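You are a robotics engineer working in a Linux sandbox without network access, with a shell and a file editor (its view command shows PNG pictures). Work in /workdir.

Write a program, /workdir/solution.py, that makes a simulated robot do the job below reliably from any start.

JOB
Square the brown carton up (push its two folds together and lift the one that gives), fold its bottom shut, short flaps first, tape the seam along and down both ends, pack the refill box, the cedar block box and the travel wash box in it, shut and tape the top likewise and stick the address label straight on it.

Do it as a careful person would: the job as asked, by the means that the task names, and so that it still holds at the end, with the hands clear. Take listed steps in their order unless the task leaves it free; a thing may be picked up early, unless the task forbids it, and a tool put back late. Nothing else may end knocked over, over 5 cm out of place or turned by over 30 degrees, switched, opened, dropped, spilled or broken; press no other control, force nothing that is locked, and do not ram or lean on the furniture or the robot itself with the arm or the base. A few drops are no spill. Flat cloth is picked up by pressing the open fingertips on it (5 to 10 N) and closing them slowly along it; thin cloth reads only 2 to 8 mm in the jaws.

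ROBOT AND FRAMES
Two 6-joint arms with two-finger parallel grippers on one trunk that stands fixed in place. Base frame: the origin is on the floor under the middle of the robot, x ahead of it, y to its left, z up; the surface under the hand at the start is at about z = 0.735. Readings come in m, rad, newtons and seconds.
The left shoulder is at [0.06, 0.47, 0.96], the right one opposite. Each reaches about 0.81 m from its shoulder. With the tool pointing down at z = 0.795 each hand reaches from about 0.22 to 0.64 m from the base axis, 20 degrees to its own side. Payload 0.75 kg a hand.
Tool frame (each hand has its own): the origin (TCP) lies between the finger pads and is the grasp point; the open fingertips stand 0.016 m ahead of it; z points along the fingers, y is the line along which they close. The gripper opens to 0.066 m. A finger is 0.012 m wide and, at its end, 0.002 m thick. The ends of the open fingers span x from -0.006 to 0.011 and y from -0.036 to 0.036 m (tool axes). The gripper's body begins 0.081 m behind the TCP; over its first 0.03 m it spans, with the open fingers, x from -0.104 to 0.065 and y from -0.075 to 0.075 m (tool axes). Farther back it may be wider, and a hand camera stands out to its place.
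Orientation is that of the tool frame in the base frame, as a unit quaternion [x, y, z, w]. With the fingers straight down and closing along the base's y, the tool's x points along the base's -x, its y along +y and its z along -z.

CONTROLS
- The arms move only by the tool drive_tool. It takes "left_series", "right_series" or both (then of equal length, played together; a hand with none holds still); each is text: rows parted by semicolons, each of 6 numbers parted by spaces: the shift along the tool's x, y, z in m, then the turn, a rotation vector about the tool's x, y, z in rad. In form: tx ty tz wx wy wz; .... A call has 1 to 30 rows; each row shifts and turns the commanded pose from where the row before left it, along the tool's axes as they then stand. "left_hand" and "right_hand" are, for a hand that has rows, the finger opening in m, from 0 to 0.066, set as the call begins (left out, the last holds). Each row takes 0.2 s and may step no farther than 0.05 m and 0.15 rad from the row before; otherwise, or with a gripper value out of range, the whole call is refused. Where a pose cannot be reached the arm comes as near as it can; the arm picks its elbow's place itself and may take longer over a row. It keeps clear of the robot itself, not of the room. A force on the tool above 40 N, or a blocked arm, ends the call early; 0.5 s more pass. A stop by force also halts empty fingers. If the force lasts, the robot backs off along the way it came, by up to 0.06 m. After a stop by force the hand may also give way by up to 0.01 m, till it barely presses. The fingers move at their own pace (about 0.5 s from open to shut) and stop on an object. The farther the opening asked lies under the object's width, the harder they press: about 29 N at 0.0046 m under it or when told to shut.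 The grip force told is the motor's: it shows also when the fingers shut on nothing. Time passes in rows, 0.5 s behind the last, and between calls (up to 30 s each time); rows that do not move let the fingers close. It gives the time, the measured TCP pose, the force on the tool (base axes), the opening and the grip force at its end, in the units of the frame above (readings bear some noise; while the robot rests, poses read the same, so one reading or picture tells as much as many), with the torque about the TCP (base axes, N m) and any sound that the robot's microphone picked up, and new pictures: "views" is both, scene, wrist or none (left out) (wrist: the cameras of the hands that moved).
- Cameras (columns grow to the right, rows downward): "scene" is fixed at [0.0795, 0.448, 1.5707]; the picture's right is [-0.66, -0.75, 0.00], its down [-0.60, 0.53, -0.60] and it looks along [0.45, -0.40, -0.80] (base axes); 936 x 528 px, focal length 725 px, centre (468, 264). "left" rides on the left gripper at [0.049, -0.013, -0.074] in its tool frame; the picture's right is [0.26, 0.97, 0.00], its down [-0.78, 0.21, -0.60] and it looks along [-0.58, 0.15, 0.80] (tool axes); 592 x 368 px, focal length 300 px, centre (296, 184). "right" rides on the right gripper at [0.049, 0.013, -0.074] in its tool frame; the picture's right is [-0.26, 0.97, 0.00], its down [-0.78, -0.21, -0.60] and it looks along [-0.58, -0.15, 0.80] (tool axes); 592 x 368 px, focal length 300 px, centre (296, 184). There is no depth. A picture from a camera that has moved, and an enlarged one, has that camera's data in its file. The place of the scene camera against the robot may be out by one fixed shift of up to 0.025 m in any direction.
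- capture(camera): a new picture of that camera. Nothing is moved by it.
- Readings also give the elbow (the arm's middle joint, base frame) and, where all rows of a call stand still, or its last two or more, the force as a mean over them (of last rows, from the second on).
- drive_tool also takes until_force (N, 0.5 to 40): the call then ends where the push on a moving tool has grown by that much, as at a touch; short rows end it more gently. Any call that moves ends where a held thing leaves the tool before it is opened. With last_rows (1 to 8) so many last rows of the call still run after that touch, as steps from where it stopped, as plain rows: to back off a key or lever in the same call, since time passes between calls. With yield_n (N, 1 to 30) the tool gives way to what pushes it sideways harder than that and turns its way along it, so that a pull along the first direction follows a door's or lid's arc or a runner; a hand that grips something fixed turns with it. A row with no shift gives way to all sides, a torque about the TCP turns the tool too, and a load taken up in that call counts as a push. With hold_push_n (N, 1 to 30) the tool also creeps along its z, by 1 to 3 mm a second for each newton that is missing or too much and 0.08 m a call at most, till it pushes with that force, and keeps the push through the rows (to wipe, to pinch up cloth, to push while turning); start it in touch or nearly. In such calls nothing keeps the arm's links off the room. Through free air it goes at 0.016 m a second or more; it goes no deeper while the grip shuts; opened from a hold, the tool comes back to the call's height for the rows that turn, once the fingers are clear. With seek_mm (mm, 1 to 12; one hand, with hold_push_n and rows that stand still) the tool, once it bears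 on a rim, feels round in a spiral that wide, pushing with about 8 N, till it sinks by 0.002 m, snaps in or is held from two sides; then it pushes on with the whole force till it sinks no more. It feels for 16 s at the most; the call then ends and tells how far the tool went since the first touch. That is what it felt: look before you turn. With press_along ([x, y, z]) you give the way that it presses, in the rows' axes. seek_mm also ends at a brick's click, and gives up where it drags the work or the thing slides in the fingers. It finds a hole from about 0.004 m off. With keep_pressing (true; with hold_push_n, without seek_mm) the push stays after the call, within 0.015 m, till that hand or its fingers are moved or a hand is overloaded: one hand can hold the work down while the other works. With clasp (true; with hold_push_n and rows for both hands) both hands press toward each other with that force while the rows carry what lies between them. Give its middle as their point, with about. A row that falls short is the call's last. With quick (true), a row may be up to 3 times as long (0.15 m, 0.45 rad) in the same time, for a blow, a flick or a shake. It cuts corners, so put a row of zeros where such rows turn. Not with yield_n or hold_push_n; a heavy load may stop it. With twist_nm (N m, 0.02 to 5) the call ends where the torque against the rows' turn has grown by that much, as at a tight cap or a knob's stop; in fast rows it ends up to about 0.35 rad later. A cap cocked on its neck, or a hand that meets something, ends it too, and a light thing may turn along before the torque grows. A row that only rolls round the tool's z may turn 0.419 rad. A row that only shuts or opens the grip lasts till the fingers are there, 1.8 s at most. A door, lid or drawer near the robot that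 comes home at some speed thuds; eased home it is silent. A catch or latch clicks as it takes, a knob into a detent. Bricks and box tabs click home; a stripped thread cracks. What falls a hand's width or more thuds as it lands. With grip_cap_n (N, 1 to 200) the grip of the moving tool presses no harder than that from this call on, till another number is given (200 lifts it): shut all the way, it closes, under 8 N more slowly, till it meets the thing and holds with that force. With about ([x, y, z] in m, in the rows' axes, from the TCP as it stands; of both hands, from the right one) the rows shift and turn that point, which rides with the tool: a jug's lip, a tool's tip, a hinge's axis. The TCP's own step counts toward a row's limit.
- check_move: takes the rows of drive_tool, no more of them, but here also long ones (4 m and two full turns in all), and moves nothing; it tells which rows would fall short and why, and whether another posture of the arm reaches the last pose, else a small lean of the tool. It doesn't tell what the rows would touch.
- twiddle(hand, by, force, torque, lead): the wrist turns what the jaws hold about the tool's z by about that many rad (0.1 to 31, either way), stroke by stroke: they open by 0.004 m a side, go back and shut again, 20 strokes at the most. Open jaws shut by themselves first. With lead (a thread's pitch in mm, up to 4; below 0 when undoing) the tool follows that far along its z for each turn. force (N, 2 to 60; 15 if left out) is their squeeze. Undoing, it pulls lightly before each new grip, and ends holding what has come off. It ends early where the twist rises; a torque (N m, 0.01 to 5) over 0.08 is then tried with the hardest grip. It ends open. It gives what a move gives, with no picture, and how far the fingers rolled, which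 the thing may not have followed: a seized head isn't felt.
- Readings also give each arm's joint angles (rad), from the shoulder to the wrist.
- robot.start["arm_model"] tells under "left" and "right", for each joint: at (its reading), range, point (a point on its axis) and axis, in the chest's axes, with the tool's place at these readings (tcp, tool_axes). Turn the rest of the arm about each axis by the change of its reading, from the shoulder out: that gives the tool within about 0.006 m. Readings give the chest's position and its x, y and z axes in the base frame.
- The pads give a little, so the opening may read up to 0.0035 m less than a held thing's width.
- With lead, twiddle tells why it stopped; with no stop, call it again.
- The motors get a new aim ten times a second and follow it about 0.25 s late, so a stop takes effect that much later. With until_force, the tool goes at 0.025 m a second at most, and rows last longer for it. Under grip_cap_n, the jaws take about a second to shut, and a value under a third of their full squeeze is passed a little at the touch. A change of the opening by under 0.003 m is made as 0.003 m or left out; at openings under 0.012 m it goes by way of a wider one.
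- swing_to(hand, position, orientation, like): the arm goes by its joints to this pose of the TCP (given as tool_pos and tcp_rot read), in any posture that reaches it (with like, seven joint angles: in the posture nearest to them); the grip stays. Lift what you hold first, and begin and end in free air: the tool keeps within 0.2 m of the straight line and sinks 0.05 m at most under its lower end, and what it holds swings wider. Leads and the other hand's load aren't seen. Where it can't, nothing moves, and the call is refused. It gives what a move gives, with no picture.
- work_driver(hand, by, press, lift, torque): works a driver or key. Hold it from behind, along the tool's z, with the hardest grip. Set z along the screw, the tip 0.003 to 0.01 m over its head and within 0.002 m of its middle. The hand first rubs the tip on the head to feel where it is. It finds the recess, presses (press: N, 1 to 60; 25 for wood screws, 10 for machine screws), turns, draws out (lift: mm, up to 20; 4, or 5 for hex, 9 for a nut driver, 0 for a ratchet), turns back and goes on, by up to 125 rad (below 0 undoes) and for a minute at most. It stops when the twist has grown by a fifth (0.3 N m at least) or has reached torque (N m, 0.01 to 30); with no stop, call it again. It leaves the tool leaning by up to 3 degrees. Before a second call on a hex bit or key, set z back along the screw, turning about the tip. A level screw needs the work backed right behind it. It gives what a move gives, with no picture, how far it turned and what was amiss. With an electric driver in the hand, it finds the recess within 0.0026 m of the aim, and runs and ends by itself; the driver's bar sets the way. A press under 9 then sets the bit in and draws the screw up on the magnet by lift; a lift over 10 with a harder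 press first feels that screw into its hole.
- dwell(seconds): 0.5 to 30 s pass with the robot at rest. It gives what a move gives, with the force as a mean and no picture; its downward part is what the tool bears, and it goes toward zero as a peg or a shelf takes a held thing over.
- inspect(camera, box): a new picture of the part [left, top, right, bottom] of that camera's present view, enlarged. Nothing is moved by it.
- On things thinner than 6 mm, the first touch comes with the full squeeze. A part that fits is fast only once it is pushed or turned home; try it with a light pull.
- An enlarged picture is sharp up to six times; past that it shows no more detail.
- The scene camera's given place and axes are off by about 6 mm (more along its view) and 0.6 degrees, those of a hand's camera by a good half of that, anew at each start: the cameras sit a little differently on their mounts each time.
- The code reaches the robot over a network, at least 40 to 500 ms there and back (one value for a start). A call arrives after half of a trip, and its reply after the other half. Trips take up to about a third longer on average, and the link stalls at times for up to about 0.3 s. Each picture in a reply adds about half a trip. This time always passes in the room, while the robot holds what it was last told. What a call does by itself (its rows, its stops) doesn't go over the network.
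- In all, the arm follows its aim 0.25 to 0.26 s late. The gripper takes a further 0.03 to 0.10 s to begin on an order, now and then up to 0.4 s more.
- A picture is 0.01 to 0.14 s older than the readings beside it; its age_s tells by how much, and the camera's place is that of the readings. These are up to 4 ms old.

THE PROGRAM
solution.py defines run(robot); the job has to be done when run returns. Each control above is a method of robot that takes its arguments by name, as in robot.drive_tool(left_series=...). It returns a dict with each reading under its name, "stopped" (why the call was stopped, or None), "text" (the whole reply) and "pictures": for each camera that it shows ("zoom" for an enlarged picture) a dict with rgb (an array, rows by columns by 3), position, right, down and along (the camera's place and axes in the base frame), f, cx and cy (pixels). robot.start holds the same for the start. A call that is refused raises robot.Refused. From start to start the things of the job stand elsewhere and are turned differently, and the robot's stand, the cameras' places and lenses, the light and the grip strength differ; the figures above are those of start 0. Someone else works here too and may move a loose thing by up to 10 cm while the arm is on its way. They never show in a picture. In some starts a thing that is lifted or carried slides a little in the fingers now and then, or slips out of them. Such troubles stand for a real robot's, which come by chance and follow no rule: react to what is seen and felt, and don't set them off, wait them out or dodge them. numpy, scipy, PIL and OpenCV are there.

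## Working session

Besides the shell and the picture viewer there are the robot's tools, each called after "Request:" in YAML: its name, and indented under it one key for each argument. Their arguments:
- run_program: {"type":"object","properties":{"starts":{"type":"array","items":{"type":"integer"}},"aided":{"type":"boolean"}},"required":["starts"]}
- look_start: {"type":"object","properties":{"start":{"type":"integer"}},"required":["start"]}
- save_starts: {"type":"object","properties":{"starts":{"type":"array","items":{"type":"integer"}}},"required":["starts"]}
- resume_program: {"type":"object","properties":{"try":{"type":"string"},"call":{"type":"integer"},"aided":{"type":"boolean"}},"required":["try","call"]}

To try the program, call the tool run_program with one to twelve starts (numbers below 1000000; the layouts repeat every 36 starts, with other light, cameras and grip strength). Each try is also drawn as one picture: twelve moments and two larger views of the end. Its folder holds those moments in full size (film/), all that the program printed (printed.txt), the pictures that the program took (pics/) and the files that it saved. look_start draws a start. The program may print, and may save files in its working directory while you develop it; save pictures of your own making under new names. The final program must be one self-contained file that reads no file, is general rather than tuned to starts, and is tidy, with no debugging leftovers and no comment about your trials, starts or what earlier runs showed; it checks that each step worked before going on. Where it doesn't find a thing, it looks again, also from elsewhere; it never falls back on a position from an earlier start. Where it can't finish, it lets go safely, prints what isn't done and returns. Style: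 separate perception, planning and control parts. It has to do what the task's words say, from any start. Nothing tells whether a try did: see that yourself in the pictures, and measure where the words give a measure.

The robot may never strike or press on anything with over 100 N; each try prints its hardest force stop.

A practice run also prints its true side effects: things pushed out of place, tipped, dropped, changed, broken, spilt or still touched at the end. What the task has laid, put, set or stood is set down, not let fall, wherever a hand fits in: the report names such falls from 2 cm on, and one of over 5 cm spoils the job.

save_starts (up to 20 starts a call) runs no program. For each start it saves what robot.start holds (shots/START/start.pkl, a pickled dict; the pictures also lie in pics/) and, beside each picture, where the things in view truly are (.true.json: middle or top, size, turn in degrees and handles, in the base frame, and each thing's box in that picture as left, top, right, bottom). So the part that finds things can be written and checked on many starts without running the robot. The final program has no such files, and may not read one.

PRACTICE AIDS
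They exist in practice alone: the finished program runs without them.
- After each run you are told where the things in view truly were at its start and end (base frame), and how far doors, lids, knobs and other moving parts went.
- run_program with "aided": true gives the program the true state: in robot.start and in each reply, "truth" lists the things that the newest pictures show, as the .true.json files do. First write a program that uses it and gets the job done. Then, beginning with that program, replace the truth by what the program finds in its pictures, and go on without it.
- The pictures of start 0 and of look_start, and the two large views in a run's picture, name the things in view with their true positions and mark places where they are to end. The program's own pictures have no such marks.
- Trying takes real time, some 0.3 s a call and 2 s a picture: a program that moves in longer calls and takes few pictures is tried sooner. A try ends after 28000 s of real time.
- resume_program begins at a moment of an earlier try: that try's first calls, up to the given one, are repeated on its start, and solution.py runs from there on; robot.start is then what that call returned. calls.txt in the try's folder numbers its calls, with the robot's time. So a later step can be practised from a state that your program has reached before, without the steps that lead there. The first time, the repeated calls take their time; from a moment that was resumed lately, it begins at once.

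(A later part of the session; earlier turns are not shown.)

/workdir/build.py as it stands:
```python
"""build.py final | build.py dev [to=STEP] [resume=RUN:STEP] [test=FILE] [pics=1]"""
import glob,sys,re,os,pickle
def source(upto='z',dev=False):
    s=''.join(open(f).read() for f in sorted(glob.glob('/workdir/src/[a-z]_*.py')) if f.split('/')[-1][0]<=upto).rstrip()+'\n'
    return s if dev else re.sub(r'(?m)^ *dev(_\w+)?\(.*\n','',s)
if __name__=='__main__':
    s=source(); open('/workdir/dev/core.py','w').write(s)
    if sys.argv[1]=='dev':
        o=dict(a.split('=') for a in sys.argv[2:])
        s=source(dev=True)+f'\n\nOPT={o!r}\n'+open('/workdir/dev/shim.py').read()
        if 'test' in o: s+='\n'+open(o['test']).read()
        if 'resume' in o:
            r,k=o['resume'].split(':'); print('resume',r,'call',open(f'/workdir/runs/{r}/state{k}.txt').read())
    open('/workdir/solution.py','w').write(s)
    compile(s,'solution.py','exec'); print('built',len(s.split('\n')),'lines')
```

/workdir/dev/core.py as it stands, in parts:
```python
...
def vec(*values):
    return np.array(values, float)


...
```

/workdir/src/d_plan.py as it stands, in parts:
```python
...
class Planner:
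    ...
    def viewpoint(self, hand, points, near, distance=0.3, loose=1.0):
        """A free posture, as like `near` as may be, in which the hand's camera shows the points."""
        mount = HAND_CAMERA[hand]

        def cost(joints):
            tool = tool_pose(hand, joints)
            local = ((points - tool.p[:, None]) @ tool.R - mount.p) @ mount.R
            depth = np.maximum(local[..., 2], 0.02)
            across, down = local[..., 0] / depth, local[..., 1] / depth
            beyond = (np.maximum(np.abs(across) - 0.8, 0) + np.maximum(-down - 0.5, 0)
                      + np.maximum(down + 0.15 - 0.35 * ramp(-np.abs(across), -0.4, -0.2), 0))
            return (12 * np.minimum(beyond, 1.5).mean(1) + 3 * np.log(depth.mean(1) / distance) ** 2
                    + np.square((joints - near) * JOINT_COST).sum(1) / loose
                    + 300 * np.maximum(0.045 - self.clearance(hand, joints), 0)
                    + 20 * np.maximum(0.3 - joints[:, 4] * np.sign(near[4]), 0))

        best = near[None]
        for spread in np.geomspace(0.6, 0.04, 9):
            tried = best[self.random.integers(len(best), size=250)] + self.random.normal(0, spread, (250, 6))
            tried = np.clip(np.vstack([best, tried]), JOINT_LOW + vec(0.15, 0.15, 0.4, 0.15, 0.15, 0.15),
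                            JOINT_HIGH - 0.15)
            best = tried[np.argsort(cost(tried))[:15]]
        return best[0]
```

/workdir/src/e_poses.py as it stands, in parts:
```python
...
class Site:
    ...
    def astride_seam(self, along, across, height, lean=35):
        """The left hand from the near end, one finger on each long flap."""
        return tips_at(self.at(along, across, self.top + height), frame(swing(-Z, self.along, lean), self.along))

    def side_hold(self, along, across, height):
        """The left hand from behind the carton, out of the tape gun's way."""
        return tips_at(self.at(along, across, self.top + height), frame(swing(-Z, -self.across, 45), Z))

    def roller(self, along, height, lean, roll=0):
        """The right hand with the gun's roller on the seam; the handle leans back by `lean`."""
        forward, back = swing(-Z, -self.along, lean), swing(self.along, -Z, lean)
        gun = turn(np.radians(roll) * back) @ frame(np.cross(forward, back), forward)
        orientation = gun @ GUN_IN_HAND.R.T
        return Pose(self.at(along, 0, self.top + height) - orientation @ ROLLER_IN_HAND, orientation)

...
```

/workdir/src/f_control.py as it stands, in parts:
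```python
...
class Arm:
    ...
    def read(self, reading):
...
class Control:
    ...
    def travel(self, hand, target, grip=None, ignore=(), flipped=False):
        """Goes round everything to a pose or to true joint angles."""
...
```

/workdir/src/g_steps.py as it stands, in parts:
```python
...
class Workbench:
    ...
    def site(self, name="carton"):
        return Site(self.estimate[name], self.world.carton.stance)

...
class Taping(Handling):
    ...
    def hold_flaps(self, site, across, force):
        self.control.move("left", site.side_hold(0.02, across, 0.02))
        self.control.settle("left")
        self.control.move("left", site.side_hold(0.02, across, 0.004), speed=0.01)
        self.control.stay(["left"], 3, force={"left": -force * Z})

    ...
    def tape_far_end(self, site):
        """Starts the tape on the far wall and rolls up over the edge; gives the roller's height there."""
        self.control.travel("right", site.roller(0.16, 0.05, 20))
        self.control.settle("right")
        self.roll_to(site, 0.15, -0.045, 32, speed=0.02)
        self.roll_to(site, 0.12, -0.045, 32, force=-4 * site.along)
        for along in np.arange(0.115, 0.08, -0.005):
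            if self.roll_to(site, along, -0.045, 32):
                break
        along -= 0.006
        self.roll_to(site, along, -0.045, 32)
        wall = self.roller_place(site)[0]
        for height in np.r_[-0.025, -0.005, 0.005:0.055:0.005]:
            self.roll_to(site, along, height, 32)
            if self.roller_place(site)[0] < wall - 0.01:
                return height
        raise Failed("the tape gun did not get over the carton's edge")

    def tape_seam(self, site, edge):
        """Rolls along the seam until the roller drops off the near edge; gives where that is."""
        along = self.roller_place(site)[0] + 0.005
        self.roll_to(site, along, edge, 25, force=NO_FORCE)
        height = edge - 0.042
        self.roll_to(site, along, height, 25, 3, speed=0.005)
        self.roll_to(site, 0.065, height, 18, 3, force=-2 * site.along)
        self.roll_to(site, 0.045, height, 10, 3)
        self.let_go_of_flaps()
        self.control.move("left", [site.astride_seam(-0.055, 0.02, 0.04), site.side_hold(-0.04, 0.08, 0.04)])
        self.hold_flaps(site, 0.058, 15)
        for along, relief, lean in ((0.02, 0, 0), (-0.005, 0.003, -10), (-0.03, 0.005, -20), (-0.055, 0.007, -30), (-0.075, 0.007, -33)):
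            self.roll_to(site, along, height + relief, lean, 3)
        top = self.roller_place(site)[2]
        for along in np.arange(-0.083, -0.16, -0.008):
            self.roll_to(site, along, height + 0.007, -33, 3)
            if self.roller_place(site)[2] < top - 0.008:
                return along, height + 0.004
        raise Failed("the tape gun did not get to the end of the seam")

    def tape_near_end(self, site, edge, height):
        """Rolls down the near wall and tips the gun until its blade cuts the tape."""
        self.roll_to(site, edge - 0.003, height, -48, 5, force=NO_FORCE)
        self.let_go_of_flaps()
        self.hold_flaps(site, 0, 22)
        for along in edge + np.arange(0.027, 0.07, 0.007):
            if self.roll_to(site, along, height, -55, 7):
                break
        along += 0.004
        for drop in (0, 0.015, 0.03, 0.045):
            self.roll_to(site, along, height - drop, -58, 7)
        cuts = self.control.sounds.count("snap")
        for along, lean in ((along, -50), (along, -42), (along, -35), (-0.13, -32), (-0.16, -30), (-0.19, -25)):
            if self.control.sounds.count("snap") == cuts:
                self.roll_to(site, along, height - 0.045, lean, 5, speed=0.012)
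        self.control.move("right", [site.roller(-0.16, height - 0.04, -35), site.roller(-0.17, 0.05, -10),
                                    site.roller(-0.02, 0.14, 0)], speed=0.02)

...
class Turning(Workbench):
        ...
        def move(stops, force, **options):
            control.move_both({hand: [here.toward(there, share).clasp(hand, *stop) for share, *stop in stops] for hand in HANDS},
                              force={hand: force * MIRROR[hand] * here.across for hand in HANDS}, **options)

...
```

```bash
cd /workdir && python3 - <<'E'
p='src/g_steps.py'; s=open(p).read()
s=s.replace("site.roller(0.16, 0.05, 20))","site.roller(0.15, 0.045, 18, 5))")
s=s.replace('''        self.control.move("left", [site.astride_seam(-0.055, 0.02, 0.04), site.side_hold(-0.04, 0.08, 0.04)])
''','''        self.control.move("left", site.astride_seam(-0.055, 0.01, 0.05))
        self.control.travel("left", site.side_hold(-0.04, 0.085, 0.045))
''')
s=s.replace('''[site.roller(-0.16, height - 0.04, -35), site.roller(-0.17, 0.05, -10),
                                    site.roller(-0.02, 0.14, 0)], speed=0.02)''','''[site.roller(*stop) for stop in (
            (-0.15, height - 0.035, -38, 7), (-0.16, 0.04, -30, 8), (-0.12, 0.11, -20, 10))], speed=0.02)''')
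s=s.replace("(-0.13, -32), (-0.16, -30), (-0.19, -25)):","(-0.13, -32), (-0.16, -30), (-0.175, -28)):")
s=s.replace("site.side_hold(0.02, across","site.side_hold(0.025, across")
open(p,'w').write(s)
p='src/d_plan.py'; s=open(p).read()
s=s.replace("vec(0.15, 0.15, 0.4, 0.15, 0.15, 0.15)","vec(0.15, 0.15, 0.55, 0.15, 0.15, 0.15)")
open(p,'w').write(s)
E
python3 dev/fake.py 26 7 5 && python3 build.py dev
```

```text
26 calls 444 t 733 cpu 9 fold_short_flaps arms 0.008; tape/tape_seam/roll_to arms 0.013; tape l reach -0.601; tape/locate/visit/travel l reach -0.597; turn_over r platform -0.005
7 calls 452 t 737 cpu 8 fold_short_flaps arms 0.008; tape/tape_seam/roll_to arms 0.013; tape l reach -0.601; tape/locate/visit/travel l reach -0.598; turn_over r platform -0.005
5 calls 454 t 745 cpu 8 fold_short_flaps arms 0.008; tape/tape_seam/roll_to arms 0.013; tape l reach -0.601; tape/locate/visit/travel l reach -0.598; turn_over r platform -0.005; stick_label/take_label r joint -0.068; stick_label/take_label r jump -6.211
built 2352 lines
```

Request:
run_program:
  starts: [26,3,0]
  aided: true

```text
start 26: the program ran to its end; ended at 434 s after 291 calls; force stops 0; side effects: parcel left is still touched; parcel left top is still touched; parcel back bottom is still touched; parcel gun is still touched; picture: runs/080_start26/film.png
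truly, at the start (base frame, m): brown carton middle [0.435, 0.12, 0.737], turned -90.0 degrees; refill box middle [0.344, 0.383, 0.755], turned -164.0 degrees; brown carton inside top [0.375, 0.12, 0.813], turned -90.0 degrees; cedar block box middle [0.652, 0.31, 0.75], turned 152.0 degrees; travel wash box middle [0.649, 0.154, 0.752], turned -96.0 degrees; address label middle [0.565, -0.275, 0.81], turned -90.0 degrees; brown carton back bottom flap middle [0.331, -0.03, 0.746], turned to 0.0 degrees (shut 90.0, open 0.0); brown carton back wall middle [0.435, -0.03, 0.746], turned to 178.0 degrees (shut 90.0, open 0.0); brown carton front bottom flap middle [0.331, 0.12, 0.737], turned to 0.0 degrees (shut 90.0, open 0.0); brown carton left bottom flap middle [0.335, 0.155, 0.743], turned to 0.0 degrees (shut 90.0, open 0.0); brown carton back top flap middle [0.539, -0.03, 0.746], turned to 0.0 degrees (shut 90.0, open 0.0); brown carton left wall middle [0.435, 0.155, 0.743], turned to 2.0 degrees (shut 90.0, open 0.0); red tape gun middle [0.383, -0.316, 0.764], turned -70.0 degrees; brown carton left top flap middle [0.535, 0.155, 0.743], turned to 0.0 degrees (shut 90.0, open 0.0); brown carton front top flap middle [0.539, 0.12, 0.737], turned to 0.0 degrees (shut 90.0, open 0.0); label feeder middle [0.591, -0.275, 0.772], turned -90.0 degrees
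truly, at the end (base frame, m): brown carton middle [0.283, -0.095, 0.877], turned -12.0 degrees; refill box middle [0.344, 0.383, 0.755], turned -164.0 degrees; brown carton inside top [0.298, -0.019, 0.936], turned -12.0 degrees; cedar block box middle [0.652, 0.31, 0.75], turned 152.0 degrees; travel wash box middle [0.524, 0.319, 0.752], turned -87.0 degrees; address label middle [0.565, -0.275, 0.81], turned -90.0 degrees; brown carton right bottom flap middle [0.37, -0.035, 0.936], turned to 92.8 degrees (shut 90.0, open 0.0); brown carton back bottom flap middle [0.304, 0.019, 0.942], turned to 90.5 degrees (shut 90.0, open 0.0); red tape gun middle [0.364, -0.062, 1.073], turned -24.0 degrees; brown carton front bottom flap middle [0.288, -0.067, 0.968], turned to 47.8 degrees (shut 90.0, open 0.0); brown carton back wall middle [0.312, 0.056, 0.876], turned to 89.5 degrees (shut 90.0, open 0.0); brown carton left bottom flap middle [0.225, -0.004, 0.937], turned to 92.5 degrees (shut 90.0, open 0.0); brown carton back top flap middle [0.312, 0.056, 0.773], turned to 0.3 degrees (shut 90.0, open 0.0); brown carton left wall middle [0.188, 0.004, 0.876], turned to 90.6 degrees (shut 90.0, open 0.0); brown carton front top flap middle [0.283, -0.095, 0.773], turned to -0.2 degrees (shut 90.0, open 0.0); brown carton left top flap middle [0.189, 0.003, 0.777], turned to 1.8 degrees (shut 90.0, open 0.0)
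truly, parts that move: brown carton back bottom flap turns from 90 (shut) to 0 (open) degrees: 0 at the start, -8.9 to 90.5 on the way, 90.5 at the end; brown carton back wall turns from 90 (shut) to 0 (open) degrees: 178 at the start, 45 to 178 on the way, 89.5 at the end; brown carton front bottom flap turns from 90 (shut) to 0 (open) degrees: 0 at the start, -3.1 to 90.4 on the way, 47.8 at the end; brown carton left bottom flap turns from 90 (shut) to 0 (open) degrees: 0 at the start, 0 to 157.2 on the way, 92.5 at the end; brown carton back top flap turns from 90 (shut) to 0 (open) degrees: 0 at the start, -4.9 to 1 on the way, 0.3 at the end; brown carton left wall turns from 90 (shut) to 0 (open) degrees: 2 at the start, 2 to 135 on the way, 90.6 at the end; brown carton left top flap turns from 90 (shut) to 0 (open) degrees: 0 at the start, 0 to 1.8 on the way, 1.8 at the end; brown carton front top flap turns from 90 (shut) to 0 (open) degrees: 0 at the start, -0.3 to 5 on the way, -0.2 at the end
FAILED 6 tape the bottom Failed('the tape gun slipped out of the hand')

start 3: the program ran to its end; ended at 1166 s after 788 calls; force stops 0; side effects: none; picture: runs/080_start3/film.png
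truly, at the start (base frame, m): brown carton middle [0.467, -0.033, 0.737], turned -88.0 degrees; refill box middle [0.303, 0.239, 0.755], turned 87.0 degrees; brown carton inside top [0.407, -0.036, 0.813], turned -88.0 degrees; cedar block box middle [0.451, 0.149, 0.75], turned -60.0 degrees; travel wash box middle [0.451, 0.295, 0.752], turned 74.0 degrees; address label middle [0.555, -0.4, 0.81], turned -96.0 degrees; brown carton back bottom flap middle [0.369, -0.187, 0.746], turned to 0.0 degrees (shut 90.0, open 0.0); brown carton front bottom flap middle [0.363, -0.037, 0.737], turned to 0.0 degrees (shut 90.0, open 0.0); brown carton left bottom flap middle [0.366, -0.002, 0.743], turned to 0.0 degrees (shut 90.0, open 0.0); brown carton back wall middle [0.473, -0.183, 0.746], turned to 178.0 degrees (shut 90.0, open 0.0); brown carton left wall middle [0.466, 0.002, 0.743], turned to 2.0 degrees (shut 90.0, open 0.0); brown carton back top flap middle [0.576, -0.179, 0.746], turned to 0.0 degrees (shut 90.0, open 0.0); brown carton front top flap middle [0.571, -0.03, 0.737], turned to 0.0 degrees (shut 90.0, open 0.0); brown carton left top flap middle [0.565, 0.005, 0.743], turned to 0.0 degrees (shut 90.0, open 0.0)
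truly, at the end (base frame, m): brown carton middle [0.304, -0.132, 0.802], turned 155.0 degrees; cedar block box middle [0.336, -0.074, 0.795], turned -58.0 degrees; address label middle [0.312, -0.095, 0.898], turned 64.0 degrees; red tape gun middle [0.384, -0.461, 0.764], turned -72.0 degrees
truly, parts that move: brown carton back bottom flap turns from 90 (shut) to 0 (open) degrees: 0 at the start, -9.1 to 90.5 on the way, 90 at the end; brown carton front bottom flap turns from 90 (shut) to 0 (open) degrees: 0 at the start, -1.9 to 90.4 on the way, 90 at the end; brown carton left bottom flap turns from 90 (shut) to 0 (open) degrees: 0 at the start, 0 to 160.8 on the way, 89.7 at the end; brown carton back wall turns from 90 (shut) to 0 (open) degrees: 178 at the start, 45 to 178 on the way, 92.6 at the end; brown carton left wall turns from 90 (shut) to 0 (open) degrees: 2 at the start, 2 to 135 on the way, 87.4 at the end; brown carton back top flap turns from 90 (shut) to 0 (open) degrees: 0 at the start, -1.6 to 90.4 on the way, 53.1 at the end; brown carton front top flap turns from 90 (shut) to 0 (open) degrees: 0 at the start, -5.3 to 90.5 on the way, 53.4 at the end; brown carton left top flap turns from 90 (shut) to 0 (open) degrees: 0 at the start, 0 to 161.7 on the way, 93.3 at the end
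ALL DONE

start 0: the program ran to its end; ended at 453 s after 327 calls; force stops 0; side effects: parcel left is still touched; parcel back top is still touched; parcel gun is still touched; parcel gun does not stay where it was left; picture: runs/080_start0/film.png
truly, at the start (base frame, m): brown carton middle [0.451, 0.082, 0.737], turned -119.0 degrees; brown carton inside top [0.398, 0.11, 0.814], turned -119.0 degrees; cedar block box middle [0.499, 0.309, 0.75], turned 7.0 degrees; travel wash box middle [0.688, 0.302, 0.752], turned 102.0 degrees; address label middle [0.596, -0.307, 0.81], turned -113.0 degrees; brown carton left bottom flap middle [0.38, 0.161, 0.744], turned to 0.0 degrees (shut 90.0, open 0.0); brown carton back wall middle [0.379, -0.05, 0.746], turned to 178.0 degrees (shut 90.0, open 0.0); brown carton back bottom flap middle [0.288, 0.0, 0.746], turned to 0.0 degrees (shut 90.0, open 0.0); brown carton front bottom flap middle [0.36, 0.132, 0.737], turned to 0.0 degrees (shut 90.0, open 0.0); brown carton left wall middle [0.468, 0.113, 0.744], turned to 2.0 degrees (shut 90.0, open 0.0); brown carton back top flap middle [0.47, -0.099, 0.746], turned to 0.0 degrees (shut 90.0, open 0.0); brown carton front top flap middle [0.542, 0.032, 0.737], turned to 0.0 degrees (shut 90.0, open 0.0); brown carton left top flap middle [0.555, 0.065, 0.744], turned to 0.0 degrees (shut 90.0, open 0.0); red tape gun middle [0.407, -0.3, 0.764], turned -75.0 degrees; carton leaflet middle [0.747, 0.006, 0.868], turned -93.0 degrees
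truly, at the end (base frame, m): brown carton middle [0.223, -0.089, 0.931], turned -32.0 degrees; refill box middle [0.324, 0.322, 0.755], turned -74.0 degrees; brown carton inside top [0.222, -0.003, 0.976], turned -32.0 degrees; cedar block box middle [0.499, 0.309, 0.75], turned 7.0 degrees; travel wash box middle [0.606, 0.374, 0.752], turned 105.0 degrees; address label middle [0.596, -0.307, 0.81], turned -113.0 degrees; brown carton back top flap middle [0.361, 0.014, 0.862], turned to -0.5 degrees (shut 90.0, open 0.0); red tape gun middle [0.178, 0.025, 1.081], turned -33.0 degrees; brown carton right top flap middle [0.389, -0.094, 0.944], turned to -0.0 degrees (shut 90.0, open 0.0); brown carton back wall middle [0.294, 0.047, 0.934], turned to 87.6 degrees (shut 90.0, open 0.0); brown carton right wall middle [0.325, -0.062, 1.013], turned to 92.4 degrees (shut 90.0, open 0.0); brown carton back bottom flap middle [0.221, 0.061, 1.001], turned to 32.2 degrees (shut 90.0, open 0.0); brown carton front bottom flap middle [0.175, -0.036, 0.998], turned to 42.5 degrees (shut 90.0, open 0.0); brown carton right bottom flap middle [0.263, -0.03, 1.027], turned to 92.4 degrees (shut 90.0, open 0.0); brown carton front top flap middle [0.29, -0.122, 0.859], turned to 0.8 degrees (shut 90.0, open 0.0); brown carton left bottom flap middle [0.177, 0.027, 0.922], turned to 90.9 degrees (shut 90.0, open 0.0)
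truly, parts that move: brown carton left bottom flap turns from 90 (shut) to 0 (open) degrees: 0 at the start, 0 to 161.5 on the way, 90.9 at the end; brown carton back wall turns from 90 (shut) to 0 (open) degrees: 178 at the start, 45 to 178 on the way, 87.6 at the end; brown carton back bottom flap turns from 90 (shut) to 0 (open) degrees: 0 at the start, -9.3 to 72.6 on the way, 32.2 at the end; brown carton front bottom flap turns from 90 (shut) to 0 (open) degrees: 0 at the start, -4.1 to 90.4 on the way, 42.5 at the end; brown carton left wall turns from 90 (shut) to 0 (open) degrees: 2 at the start, 2 to 135 on the way, 92.4 at the end; brown carton back top flap turns from 90 (shut) to 0 (open) degrees: 0 at the start, -5.9 to 1.1 on the way, -0.5 at the end; brown carton front top flap turns from 90 (shut) to 0 (open) degrees: 0 at the start, 0 to 5.8 on the way, 0.8 at the end; brown carton left top flap turns from 90 (shut) to 0 (open) degrees: 0 at the start, 0 to 0.1 on the way, 0.1 at the end
FAILED 6 tape the bottom Failed('the tape gun did not get to the end of the seam')
```

```bash
cd /workdir; awk '/=== 2/,/=== 7/' runs/080_start3/log.txt | cut -c1-170
```

```text
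=== 2 square the carton up done: call 126 t 182 cpu 2
129   see l none ['carton']
132   see l car 0.91(4 4 -0) [86  0  0 -1  0]
135   see l none ['carton']
141 pinch 3.0 28.4 C[0.462, -0.125, 0.737] y-88 t1 bbf=-9 lw=86
144 stood 2.4 [4.5 5.0 -0.2] 
149   see l car 0.95(4 4 -0) [83  0  0  0  0]
=== 3 stand the carton bottom up done: call 149 t 218 cpu 1
152   see l car 0.91(5 3 -0) [83  0  0  0  0]
158   see r car 0.94(7 1 -0) [84  0 -1  0  0]
165 short 20 [-1.8 -0.2 -0.2] [2.9 -6.1 2.1] 
167 short 50 [-5.3 0.4 2.8] [3.2 -3.3 2.6] C[0.295, -0.09, 0.876] y-36 t90 bbf=-2 fbf=-2 lbf=47 lw=85 rbf=49
168 short 90 [-0.9 1.9 3.8] [0.8 -0.6 1.2] 
169 short 110 [1.1 2.1 3.8] [-3.5 2.6 5.8] 
171 short 122 [3.8 0.5 12.1] [-5.7 4.3 14.1] C[0.297, -0.088, 0.876] y-37 t90 bbf=-2 btf=2 fbf=-1 lbf=107 lw=88 rbf=107
174   see l car 0.73(5 1 1) [87  0 60  0 60]
175   see r car 0.93(8 2 1) [87  0 60  0 60]
180 astride [0.2 -0.7 5.9] [-1.7 3.4 3.5] C[0.296, -0.089, 0.876] y-37 t90 bbf=-2 btf=1 fbf=-1 lbf=127 lw=88 rbf=131
   STOP 181 stopped in row 2 (left hand): the held thing left the tool; the commanded pose is now the 
183 squeeze 15.0 4.9 16.5 3 C[0.297, -0.093, 0.877] y-35 t90 bbf=-2 fbf=-1 lbf=161 lw=88 rbf=162
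186 creased C[0.296, -0.093, 0.876] y-36 t90 bbf=-2 fbf=-1 lbf=93 lw=88 rbf=94
192   see l car 0.85(9 8 1) [88  0 91 -1 92]
=== 4 fold the bottom's short flaps done: call 192 t 276 cpu 2
195   see l none ['carton']
198   see l car 0.82(8 6 1) [88 -1 91 -1 92]
201   see l none ['carton']
209 centre [-5.0 -9.2 15.3] 2.4 [-1.2 0.0 -2.0] 
214   see l car 0.79(6 5 0) [88 -1 91 -1 92]
217   see l car 0.89(5 3 0) [88 -1 91 -1 92]
222 end pinch -1 2.4 [1.8 -2.4 -1.3] 
224 crease 2.4 [-3.8 -3.4 1.5] C[0.291, -0.098, 0.877] y-36 t90 btf=1 fbf=72 ftf=1 lbf=93 lw=87 rbf=94
228 rest C[0.294, -0.096, 0.876] y-35 t90 btf=1 fbf=38 lbf=93 lw=87 rbf=94
231   see l car 0.73(4 2 -0) [88 38 91  0 91]
235 end pinch 1 2.4 [2.9 -1.0 -6.2] 
237 crease 2.7 [2.7 -0.3 1.5] C[0.292, -0.101, 0.877] y-35 t89 bbf=72 btf=1 fbf=38 lbf=93 lw=87 rbf=94
241 rest C[0.292, -0.098, 0.876] y-35 t90 bbf=38 btf=1 fbf=38 lbf=93 lw=88 rbf=94
244   see l car 0.90(7 5 0) [87 41 91 37 90]
250   see r car 0.87(7 5 0) [87 41 91 37 90]
255 capture [-26.7 15.2 42.6] [58.6 -39.0 26.8] C[0.297, -0.1, 0.876] y-29 t90 bbf=38 btf=1 fbf=53 lbf=93 lw=87 rbf=94
257 capture [-25.0 15.8 14.5] [60.4 -30.7 6.8] C[0.3, -0.109, 0.876] y-23 t90 bbf=50 fbf=83 ftf=1 lbf=93 lw=87 rbf=94
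259 capture [-24.2 10.3 5.3] [60.2 -30.1 1.1] C[0.3, -0.109, 0.876] y-23 t90 bbf=78 fbf=90 ftf=1 lbf=93 lw=87 rbf=94
262 held [-24.0 9.0 4.1] C[0.3, -0.11, 0.876] y-23 t90 bbf=80 fbf=88 ftf=2 lbf=93 lw=87 rbf=94
265   see r none ['carton']
266   see s car 0.58(11 13 -8) [92 89 91 89 91]
269   see r car 0.59(3 5 -7) [91 89 91 89 91]
=== 5 fold the bottom's long flaps done: call 269 t 386 cpu 4
272   see r gun 0.78(8 1 -0)
279 gun 21.6 [-1.9 -0.7 0.3] 
285   roll 150.0 -45.0 32 [151.5 0.2 -46.3] 0  
286   roll 120.0 -45.0 32 [128.8 0.5 -48.8] 1  
287   roll 115.0 -45.0 32 [125.0 1.0 -47.4] 1  
288   roll 110.0 -45.0 32 [122.0 0.7 -48.2] 1  
289   roll 105.0 -45.0 32 [117.5 0.2 -46.9] 1  
290   roll 100.0 -45.0 32 [114.3 -0.1 -47.7] 1  
291   roll 95.0 -45.0 32 [112.7 -0.2 -47.3] 1  
292   roll 90.0 -45.0 32 [109.0 -0.5 -46.4] 1  
293   roll 85.0 -45.0 32 [104.4 1.5 -47.9] 1  
294   roll 80.0 -45.0 32 [100.7 0.2 -47.8] 1  
295   roll 74.0 -45.0 32 [100.1 0.8 -48.3] 1  
296   roll 74.0 -25.0 32 [99.8 -1.7 -32.3] 1  
297   roll 74.0 -5.0 32 [99.1 0.6 -10.9] 2  
298   roll 74.0 5.0 32 [98.8 1.4 -3.1] 2  
299   roll 74.0 10.0 32 [98.8 0.4 5.2] 3  
300   roll 74.0 15.0 32 [98.2 -1.0 9.2] 3  
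301   roll 74.0 20.0 32 [98.0 -0.7 13.2] 3  
302   roll 74.0 25.0 32 [95.8 0.5 22.1] 4  
303   roll 74.0 30.0 32 [91.9 0.9 27.5] 4  
304   roll 74.0 35.0 32 [58.0 3.7 38.1] 4  
305   roll 63.0 35.0 25 [63.9 3.7 35.0] 4  
306   roll 63.0 -7.0 25 [62.0 9.8 12.5] 4  
307   roll 65.0 -7.0 18 [52.1 10.4 11.6] 4  
308   roll 45.0 -7.0 10 [33.0 10.4 12.5] 4  
   !! 318 heard: snap
318   roll 20.0 -7.0 0 [10.8 10.9 13.4] 4  
319   roll -5.0 -4.0 -10 [-15.3 10.0 14.2] 4  
320   roll -30.0 -2.0 -20 [-36.3 11.0 13.4] 4  
321   roll -55.0 -0.0 -30 [-61.2 6.6 11.8] 5  
322   roll -75.0 -0.0 -33 [-81.5 7.7 11.3] 6  
323   roll -83.0 -0.0 -33 [-88.3 6.9 11.5] 6  
324   roll -91.0 -0.0 -33 [-97.4 6.2 11.5] 7  
325   roll -99.0 -0.0 -33 [-106.3 6.2 11.4] 7  
326   roll -107.0 -0.0 -33 [-113.4 6.5 11.1] 7  
327   roll -115.0 -0.0 -33 [-130.0 0.3 0.2] 7  
328   roll -118.0 -3.0 -48 [-128.4 0.7 -2.5] 7  
336   roll -88.0 -3.0 -55 [-109.1 0.2 -9.2] 8  
337   roll -84.0 -3.0 -58 [-107.1 0.1 -7.8] 8  
338   roll -84.0 -18.0 -58 [-107.0 0.4 -22.6] 9  
339   roll -84.0 -33.0 -58 [-106.6 -0.8 -37.6] 9  
340   roll -84.0 -48.0 -58 [-106.6 -0.6 -52.6] 9  
341   roll -84.0 -48.0 -50 [-105.8 2.0 -48.3] 9  
342   roll -84.0 -48.0 -42 [-109.6 3.9 -45.2] 9  
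343   roll -84.0 -48.0 -35 [-112.9 5.3 -43.0] 9  
344   roll -130.0 -48.0 -32 [-135.4 -1.6 -47.4] 9  
345   roll -160.0 -48.0 -30 [-166.6 -2.5 -48.1] 9  
346   roll -175.0 -48.0 -28 [-181.1 -0.6 -48.1] 9  
   !! 347 heard: snap
348 tape 9 2 C[0.284, -0.111, 0.876] y-27 t90 bbf=90 btf=1 fbf=90 lbf=93 lw=88 rbf=95
360   see r gun 0.75(7 2 1)
364   see l car 0.83(9 4 1) [88 88 91 82 91]
365   zoom
=== 6 tape the bottom done: call 365 t 526 cpu 2
368   see l car 0.55(9 4 1) [88 89 91 82 91]
374   see r none ['carton']
377   see r car 0.88(7 2 1) [88 88 91 82 91]
380   see r none ['carton']
388 clasp 156.8 [2.0 80.5 120.5] [2.3 -76.3 116.8] C[0.285, -0.109, 0.876] y-28 t90 bbf=90 btf=1 fbf=90 lbf=93 lw=88 rbf=95
391 turn 157.8 C[0.306, -0.104, 0.942] y-25 t87 bbf=90 btf=1 fbf=90 ftf=-1 lbf=92 lw=88 rbf=95
393 turn 156.9 C[0.31, -0.088, 0.918] y134 t84 bbf=90 btf=1 fbf=90 ftf=-1 lbf=92 lw=88 rbf=94
395 turn 156.7 C[0.3, -0.06, 0.906] y140 t86 bbf=90 btf=1 fbf=90 ftf=-1 lbf=92 lw=88 rbf=94
   !! 397 right hand out of reach, approached as far as the arm can: row 5 (row 5: the arm would meet the robot's body; short by 0.004 m and 0.0 rad)
398 down 156.1 C[0.297, -0.056, 0.802] y137 t90 bbf=90 btf=1 fbf=90 ftf=-1 lbf=92 lw=88 rbf=94
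   !! 399 right hand out of reach, approached as far as the arm can: row 1 (row 1: the arm would meet the robot's body; short by 0.018 m and 0.052 rad)
405   see l car? 0.40
406   see s car 0.99(5 4 0) [92  0  0  0  0]
409   see l car 0.86(6 3 0) [92  0  0  0  0]
=== 7 turn the carton upright done: call 409 t 602 cpu 2
```

```bash
cd /workdir && awk '/=== 7/,0' runs/080_start3/log.txt | grep -v "short [0-9]" | cut -c1-150 | sed 's/bbf=90 //; s/fbf=90 //; s/lbf=9. //; s/rbf=9.//'
```

```text
=== 7 turn the carton upright done: call 409 t 602 cpu 2
412   see l car 0.94(6 4 -0) [92  0  0  1  0]
420 centre [3.3 -5.8 157.5] 2.4 [-0.9 -0.6 -2.1] 
425   see l car 0.94(7 4 -0) [92 -1  0  0  0]
428   see l ref 0.98(3 3 0)
434 box refill box -5 0 -25.0 43.8 [-0.1 -0.1 0.3] [-0.1 -1.6 -5.2] 
440 rail [-0.3 -2.3 1.5] 0.8 43.8 
442 in [1.1 -1.9 2.1] 0.5 
445 floor [2.7 -1.9 3.0] 4.9 43.8 C[0.313, -0.072, 0.802] y147 t90 ftf=-1 lw=88 
448   see l car 0.94(6 4 -0) [92  0  0  0  0]
449 packed refill box 0.0 [-50.7 11.5 27.0] yaw -30 tilt 0 
452   see l car 0.84(7 4 -0) [92  0  0  0  0]
455   see l tra 1.00(3 7 1)
461 box travel wash box 22 0 8.0 42.3 [0.7 1.0 -0.8] [-0.6 1.6 3.9] 
467 rail [-0.9 -1.0 2.3] 1 42.3 
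469 in [-2.1 -2.0 1.3] 1.3 
472 floor [-2.2 -1.8 8.9] 10.3 42.6 C[0.318, -0.078, 0.802] y147 t90 btf=-2 ftf=-1 lw=88 
475   see l car 0.92(5 5 1) [92  0  0  0  0]
476 packed travel wash box 34.0 [57.1 -33.8 25.0] yaw -29 tilt 0 
479   see l car 0.82(6 5 0) [92 -1  0 -1  0]
482   see l ced 1.00(1 7 0)
487 box cedar block box 15 0 0 49.2 [-0.9 1.0 -0.7] [-0.2 -0.1 0.2] 
493 rail [1.3 -3.6 3.0] 0.7 49.2 
495 in [2.8 -0.7 5.9] 0.7 
498 floor [1.7 -1.4 4.1] 3.1 49.2 C[0.32, -0.078, 0.802] y147 t90 btf=-2 ftf=-1 lw=88 
501   see l car 0.92(5 5 1) [92  0  0  0  0]
502 packed cedar block box 320.6 [1.9 -21.8 60.0] yaw -31 tilt 3 
505   see l car 0.92(6 5 0) [92 -1  0 -1  0]
=== 8 pack the three boxes done: call 505 t 742 cpu 4
508   see l car 0.84(6 6 0) [92 -1  0 -1  0]
515 centre [-10.2 6.5 -4.2] 2.4 [-0.4 -0.4 -1.5] 
520   see l car 0.84(5 4 1) [92 -1  0 -1  0]
523   see l car 0.90(6 4 0) [92 -1  0 -1  0]
529   see r car 0.98(8 2 0) [92 -1  0 -1  0]
545   see l car 0.90(4 5 1) [93  0 60  0 60]
546   see r car 0.99(7 2 0) [92  0 60  0 60]
551 astride [-0.8 -3.5 3.7] [0.5 4.8 6.1] C[0.313, -0.073, 0.802] y146 t90 btf=-1 ftf=-1 ltf=127 lw=88  rtf=127
   STOP 552 stopped in row 1 (right hand): the held thing left the tool; the commanded pose is now the
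554 squeeze 15.3 4.3 14.4 3.8 C[0.314, -0.075, 0.802] y145 t90 btf=-1 ftf=-1 ltf=162 lw=88  rtf=159
557 creased C[0.314, -0.075, 0.802] y145 t90 btf=-1 ftf=-1 ltf=94 lw=88  rtf=91
563   see l car 0.91(9 6 0) [92  0 91 -1 91]
=== 9 fold the top's short flaps done: call 563 t 819 cpu 2
566   see l car 0.82(6 3 1) [92  0 91 -1 91]
571 end pinch -1 2.4 [-1.4 0.2 -2.5] 
573 crease 2.4 [-3.3 -2.0 -0.4] C[0.314, -0.074, 0.802] y144 t90 btf=-1 ftf=61 ltf=93 lw=88  rtf=91
577 rest C[0.315, -0.074, 0.802] y144 t90 btf=-1 ftf=31 ltf=93 lw=88  rtf=91
580   see l car 0.75(5 1 1) [93 31 91  0 91]
584 end pinch 1 2.4 [0.6 0.1 -2.9] 
586 crease 2.7 [3.6 0.0 0.2] C[0.317, -0.076, 0.802] y144 t90 btf=61 ftf=31 ltf=93 lw=88  rtf=91
590 rest C[0.315, -0.074, 0.802] y144 t90 btf=31 ftf=31 ltf=93 lw=88  rtf=91
593   see l car 0.97(7 3 0) [91 31 91 31 91]
598   see r car 0.93(8 4 0) [92 31 91 31 91]
604 capture [-26.2 20.5 42.4] [55.6 -39.5 26.8] C[0.321, -0.071, 0.802] y146 t90 btf=32 ftf=50 ltf=93 lw=88  rtf=91
606 capture [-25.6 28.2 12.6] [58.7 -31.9 9.3] C[0.322, -0.079, 0.802] y150 t90 btf=39 ftf=77 ltf=93 lw=88  rtf=91
608 capture [-23.7 26.6 6.1] [58.4 -30.6 2.0] C[0.322, -0.079, 0.802] y150 t90 btf=56 ftf=86 ltf=93 lw=88  rtf=91
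611 held [-23.6 26.3 5.8] C[0.322, -0.079, 0.802] y150 t90 btf=57 ftf=86 ltf=93 lw=88  rtf=91
614   see r none ['carton']
615   see s car 0.69(5 6 -1) [92 89 91 89 91]
618   see r car 0.65(5 3 -0) [92 89 91 89 91]
=== 10 fold the top's long flaps done: call 618 t 895 cpu 3
621   see r gun 0.79(9 2 1)
627 gun 21.6 [-0.8 1.0 1.6] 
633   roll 150.0 -45.0 32 [151.7 0.8 -44.3] 0  
634   roll 120.0 -45.0 32 [126.8 -1.5 -46.9] 1  
635   roll 115.0 -45.0 32 [124.1 -1.9 -47.0] 1  
636   roll 110.0 -45.0 32 [121.9 -1.9 -47.9] 1  
637   roll 105.0 -45.0 32 [117.4 -2.5 -48.6] 1  
638   roll 100.0 -45.0 32 [113.3 -2.4 -48.4] 1  
639   roll 95.0 -45.0 32 [112.9 -2.7 -48.2] 1  
640   roll 90.0 -45.0 32 [113.1 -3.1 -48.4] 1  
641   roll 85.0 -45.0 32 [112.7 -3.8 -48.3] 1  
   !! 642 heard: snap, rip
642   roll 80.0 -45.0 32 [104.1 -2.9 -49.4] 2  
643   roll 74.0 -45.0 32 [103.7 -3.7 -49.7] 2  
   !! 644 heard: snap, rip
644   roll 74.0 -25.0 32 [103.9 -3.1 -33.2] 3  
645   roll 74.0 -5.0 32 [103.0 -3.8 -12.5] 4  
646   roll 74.0 5.0 32 [103.0 -3.4 -1.6] 4  
647   roll 74.0 10.0 32 [102.6 -3.2 4.1] 5  
648   roll 74.0 15.0 32 [102.7 -3.4 7.5] 5  
649   roll 74.0 20.0 32 [102.6 -3.3 11.6] 5  
650   roll 74.0 25.0 32 [101.8 -3.7 13.7] 5  
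651   roll 74.0 30.0 32 [91.4 -1.7 28.0] 5  
652   roll 96.4 30.0 25 [100.6 0.2 28.1] 5  
653   roll 96.4 -12.0 25 [110.6 9.0 12.5] 5  
654   roll 65.0 -12.0 18 [104.7 7.7 14.5] 5  
655   roll 45.0 -12.0 10 [91.5 8.5 17.0] 5  
665   roll 20.0 -12.0 0 [9.3 11.0 8.2] 5  
   !! 666 heard: snap
666   roll -5.0 -9.0 -10 [-14.0 8.6 8.0] 5  
667   roll -30.0 -7.0 -20 [-37.8 8.5 7.2] 5  
668   roll -55.0 -5.0 -30 [-59.0 5.7 5.9] 5  
669   roll -75.0 -5.0 -33 [-78.6 4.9 5.5] 5  
670   roll -83.0 -5.0 -33 [-85.2 4.7 5.3] 5  
671   roll -91.0 -5.0 -33 [-96.4 4.2 5.2] 5  
672   roll -99.0 -5.0 -33 [-103.1 3.4 4.9] 5  
673   roll -107.0 -5.0 -33 [-110.4 3.3 4.6] 5  
674   roll -115.0 -5.0 -33 [-118.4 2.9 4.5] 5  
675   roll -123.0 -5.0 -33 [-140.9 -1.4 -4.4] 5  
676   roll -126.0 -8.0 -48 [-137.1 -4.9 -14.8] 5  
684   roll -96.0 -8.0 -55 [-117.3 -3.8 -17.9] 5  
685   roll -89.0 -8.0 -55 [-117.4 -3.6 -17.8] 5  
   !! 686 heard: rip, snap
686   roll -82.0 -8.0 -55 [-113.5 -3.8 -17.6] 6  
   !! 687 heard: rip, snap
687   roll -78.0 -8.0 -58 [-110.7 -2.1 -15.1] 7  
   !! 688 heard: rip, snap
688   roll -78.0 -23.0 -58 [-109.9 -2.9 -29.7] 8  
   !! 689 heard: rip, snap, rip, snap
689   roll -78.0 -38.0 -58 [-110.0 -3.5 -44.1] 10  
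   !! 690 heard: rip, snap
690   roll -78.0 -53.0 -58 [-110.4 -2.0 -55.1] 11  
691   roll -78.0 -53.0 -50 [-117.7 -2.4 -55.6] 11  
692   roll -78.0 -53.0 -42 [-118.4 -0.9 -54.8] 11  
693   roll -78.0 -53.0 -35 [-116.1 0.5 -46.8] 11  
694   roll -130.0 -53.0 -32 [-130.8 -4.4 -55.6] 11  
695   roll -160.0 -53.0 -30 [-160.6 -6.0 -55.8] 11  
696   roll -175.0 -53.0 -28 [-173.5 -4.4 -55.2] 11  
698 tape 11 9 C[0.294, -0.125, 0.802] y154 t90 btf=90 ftf=50 ltf=93 lw=87 rtf=91
711   see r gun 0.73(7 2 1)
715   see l car* 0.65(8 5 1) [93 87 91 89 91]
716   zoom
=== 11 tape the top done: call 716 t 1042 cpu 2
719   see r car 0.86(7 4 1) [92 83 91 89 91]
722   see r lab 1.00(8 2 -0)
730   zoom
731 label 28 1 0 0.0 27.8 
732   zoom
734 peeled 0.0 28.1 
735   zoom
739   see l car 1.00(7 3 0) [92 83 91 89 91]
747   zoom
751   zoom
769   see l none ['stuck label']
770   see s stu? 0.39
773   see l none ['stuck label']
774   see s stu? 0.46
777   see l none ['stuck label']
778   see s stu? 0.45
781   see l stu? 0.11
782   see s stu? 0.37
785   see l stu 0.57
786 stuck [31.8 -32.3 0.0] 17.2 [2.6 -45.8 163.0] yaw -89 tilt 37 
=== 12 stick the label on done: call 786 t 1159 cpu 4
=== 13 take the hands clear done: call 788 t 1166 cpu 0
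```

```bash
cd /workdir && for s in 26 0; do awk '/=== 4/,0' runs/080_start$s/log.txt | grep -v "crease\|end pinch\|rest" | cut -c1-130 | sed 's/lbf=9. //; s/rbf=9.//'; done; ls runs/080_start3/pics | grep zoom | grep png | tr '\n' ' '
```

```text
=== 4 fold the bottom's short flaps done: call 187 t 278 cpu 2
190   see l car 0.76(4 6 1) [89 -1 91 -1 91]
204   see l car 0.78(2 5 1) [89 38 91  0 91]
216   see l car 0.74(3 6 1) [87 41 91 38 91]
222   see r car 0.94(3 6 1) [87 41 91 38 91]
227 capture [-25.1 20.5 41.6] [57.6 -39.3 25.0] C[0.298, -0.103, 0.876] y-33 t90 bbf=38 fbf=52 lw=87 
229 capture [-23.7 21.7 12.6] [60.2 -30.9 5.3] C[0.301, -0.114, 0.876] y-25 t90 bbf=47 fbf=84 ftf=1 lw=87 
231 capture [-22.9 16.6 5.5] [60.4 -30.4 0.8] C[0.301, -0.114, 0.876] y-25 t90 bbf=72 fbf=90 ftf=1 lw=87 
234 held [-22.5 13.1 4.7] C[0.3, -0.117, 0.876] y-25 t90 bbf=75 btf=-3 fbf=88 ftf=3 lw=87 
237   see r car? 0.11
238   see s car? 0.84
241   see r car? 0.43
242   see s car 0.87(3 6 -0) [86 89 91 89 91]
245   see r car 0.80(6 6 0) [87 89 91 88 91]
=== 5 fold the bottom's long flaps done: call 245 t 360 cpu 4
249   see r gun 0.76(8 5 0)
256 gun 21.8 [2.0 1.0 1.8] 
262   roll 150.0 -45.0 32 [137.8 -12.4 -60.2] 0  
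263   roll 120.0 -45.0 32 [127.9 1.6 -40.5] 1  
264   roll 115.0 -45.0 32 [123.1 -4.2 -40.3] 1  
265   roll 110.0 -45.0 32 [109.7 -6.4 -50.4] 1  
266   roll 105.0 -45.0 32 [106.4 -2.2 -46.6] 1  
267   roll 100.0 -45.0 32 [106.2 -1.8 -47.2] 1  
268   roll 95.0 -45.0 32 [105.6 -2.6 -46.9] 1  
269   roll 90.0 -45.0 32 [104.9 -3.2 -47.3] 1  
270   roll 85.0 -45.0 32 [103.7 -4.2 -47.1] 1  
271   roll 80.0 -45.0 32 [102.9 -5.6 -47.0] 1  
272   roll 74.0 -45.0 32 [100.5 -6.0 -46.5] 1  
273   roll 74.0 -25.0 32 [91.7 -2.8 -27.5] 1  
274   roll 74.0 -5.0 32 [89.6 -4.1 -9.6] 2  
275   roll 94.6 -5.0 25 [99.0 -0.6 -5.8] 2  
   !! 276 heard: snap
276   roll 94.6 -47.0 25 [100.7 1.3 -48.1] 2  
277   roll 65.0 -47.0 18 [93.0 -1.2 -47.4] 2  
278   roll 45.0 -47.0 10 [76.4 -1.2 -45.3] 3  
289   roll 20.0 -47.0 0 [45.4 2.9 -43.7] 3  
290   roll -5.0 -44.0 -10 [52.8 3.7 -30.8] 3  
291   roll -30.0 -42.0 -20 [26.7 0.3 -32.5] 3  
FAILED 6 tape the bottom Failed('the tape gun slipped out of the hand') 
=== 4 fold the bottom's short flaps done: call 216 t 299 cpu 3
219   see l car 0.90(-4 0 1) [90  0 91 -1 91]
233   see l car 0.77(-3 0 1) [89 39 91  0 91]
245   see l car 0.74(-3 1 1) [87 41 91 37 90]
250   see r car 0.59(-2 2 1) [87 41 91 37 90]
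255 capture [-25.4 18.4 42.2] [59.2 -39.3 26.6] C[0.304, -0.106, 0.876] y-34 t90 bbf=38 btf=1 fbf=51 ftf=1 lw=87 
257 capture [-24.7 20.4 11.9] [61.6 -31.8 7.6] C[0.307, -0.118, 0.876] y-27 t90 bbf=44 fbf=81 ftf=1 lw=87 
259 capture [-23.7 15.4 4.9] [61.6 -30.8 0.9] C[0.307, -0.118, 0.876] y-27 t90 bbf=70 fbf=90 ftf=1 lw=87 
262 held [-23.2 11.7 3.8] C[0.305, -0.121, 0.876] y-27 t90 bbf=72 btf=-2 fbf=87 ftf=3 lw=87 
265   see r none ['carton']
266   see s none ['carton']
269   see r car 0.66(3 2 -1) [86 89 91 89 91]
=== 5 fold the bottom's long flaps done: call 269 t 371 cpu 3
272   see r gun 0.78(3 2 0)
276 gun 21.6 [0.6 1.9 -0.6] 
282   roll 150.0 -45.0 32 [149.9 0.5 -44.8] 0  
283   roll 120.0 -45.0 32 [119.3 2.2 -47.0] 1  
284   roll 115.0 -45.0 32 [117.7 1.0 -47.1] 1  
285   roll 110.0 -45.0 32 [116.4 -0.1 -47.6] 1  
286   roll 105.0 -45.0 32 [111.2 0.6 -48.0] 1  
287   roll 100.0 -45.0 32 [107.0 -0.5 -47.7] 1  
288   roll 95.0 -45.0 32 [103.8 -1.1 -48.8] 1  
289   roll 90.0 -45.0 32 [102.7 -1.8 -48.5] 1  
290   roll 85.0 -45.0 32 [100.2 -2.3 -47.9] 1  
291   roll 80.0 -45.0 32 [99.6 -2.0 -48.7] 1  
292   roll 74.0 -45.0 32 [98.4 -2.7 -49.5] 1  
293   roll 74.0 -25.0 32 [96.4 -4.0 -30.7] 1  
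294   roll 74.0 -5.0 32 [93.3 -2.0 -13.2] 2  
295   roll 74.0 5.0 32 [91.4 -2.0 -0.7] 2  
296   roll 74.0 10.0 32 [91.4 -1.9 5.1] 3  
297   roll 74.0 15.0 32 [91.1 -2.2 10.3] 3  
298   roll 74.0 20.0 32 [91.2 -2.0 14.9] 3  
299   roll 74.0 25.0 32 [83.9 2.0 27.7] 3  
300   roll 88.9 25.0 25 [90.6 1.6 20.5] 3  
301   roll 88.9 -17.0 25 [111.1 8.8 9.1] 3  
302   roll 65.0 -17.0 18 [100.1 8.7 13.6] 3  
303   roll 45.0 -17.0 10 [77.1 10.6 14.1] 3  
313   roll 20.0 -17.0 0 [32.7 -0.2 -18.9] 3  
   !! 314 heard: snap
314   roll -5.0 -14.0 -10 [-19.7 1.4 -16.2] 3  
315   roll -30.0 -12.0 -20 [-46.1 -1.6 -16.3] 3  
316   roll -55.0 -10.0 -30 [-64.3 -0.7 -14.7] 3  
317   roll -75.0 -10.0 -33 [-77.6 -1.2 -12.8] 3  
318   roll -83.0 -10.0 -33 [-84.4 -0.9 -10.9] 3  
319   roll -91.0 -10.0 -33 [-94.2 0.3 -10.3] 3  
320   roll -99.0 -10.0 -33 [-104.5 -0.6 -11.4] 3  
321   roll -107.0 -10.0 -33 [-114.0 -0.4 -11.5] 3  
322   roll -115.0 -10.0 -33 [-122.2 -0.2 -12.0] 3  
323   roll -123.0 -10.0 -33 [-130.0 -1.0 -12.8] 3  
324   roll -131.0 -10.0 -33 [-132.9 -0.7 -11.9] 3  
325   roll -139.0 -10.0 -33 [-136.6 -0.9 -11.5] 3  
326   roll -147.0 -10.0 -33 [-142.6 -0.5 -10.7] 3  
327   roll -155.0 -10.0 -33 [-149.1 -1.0 -10.3] 3  
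FAILED 6 tape the bottom Failed('the tape gun did not get to the end of the seam') 
402_zoom.png 758_zoom.png 772_zoom.png 774_zoom.png 778_zoom.png 790_zoom.png 794_zoom.png 
```

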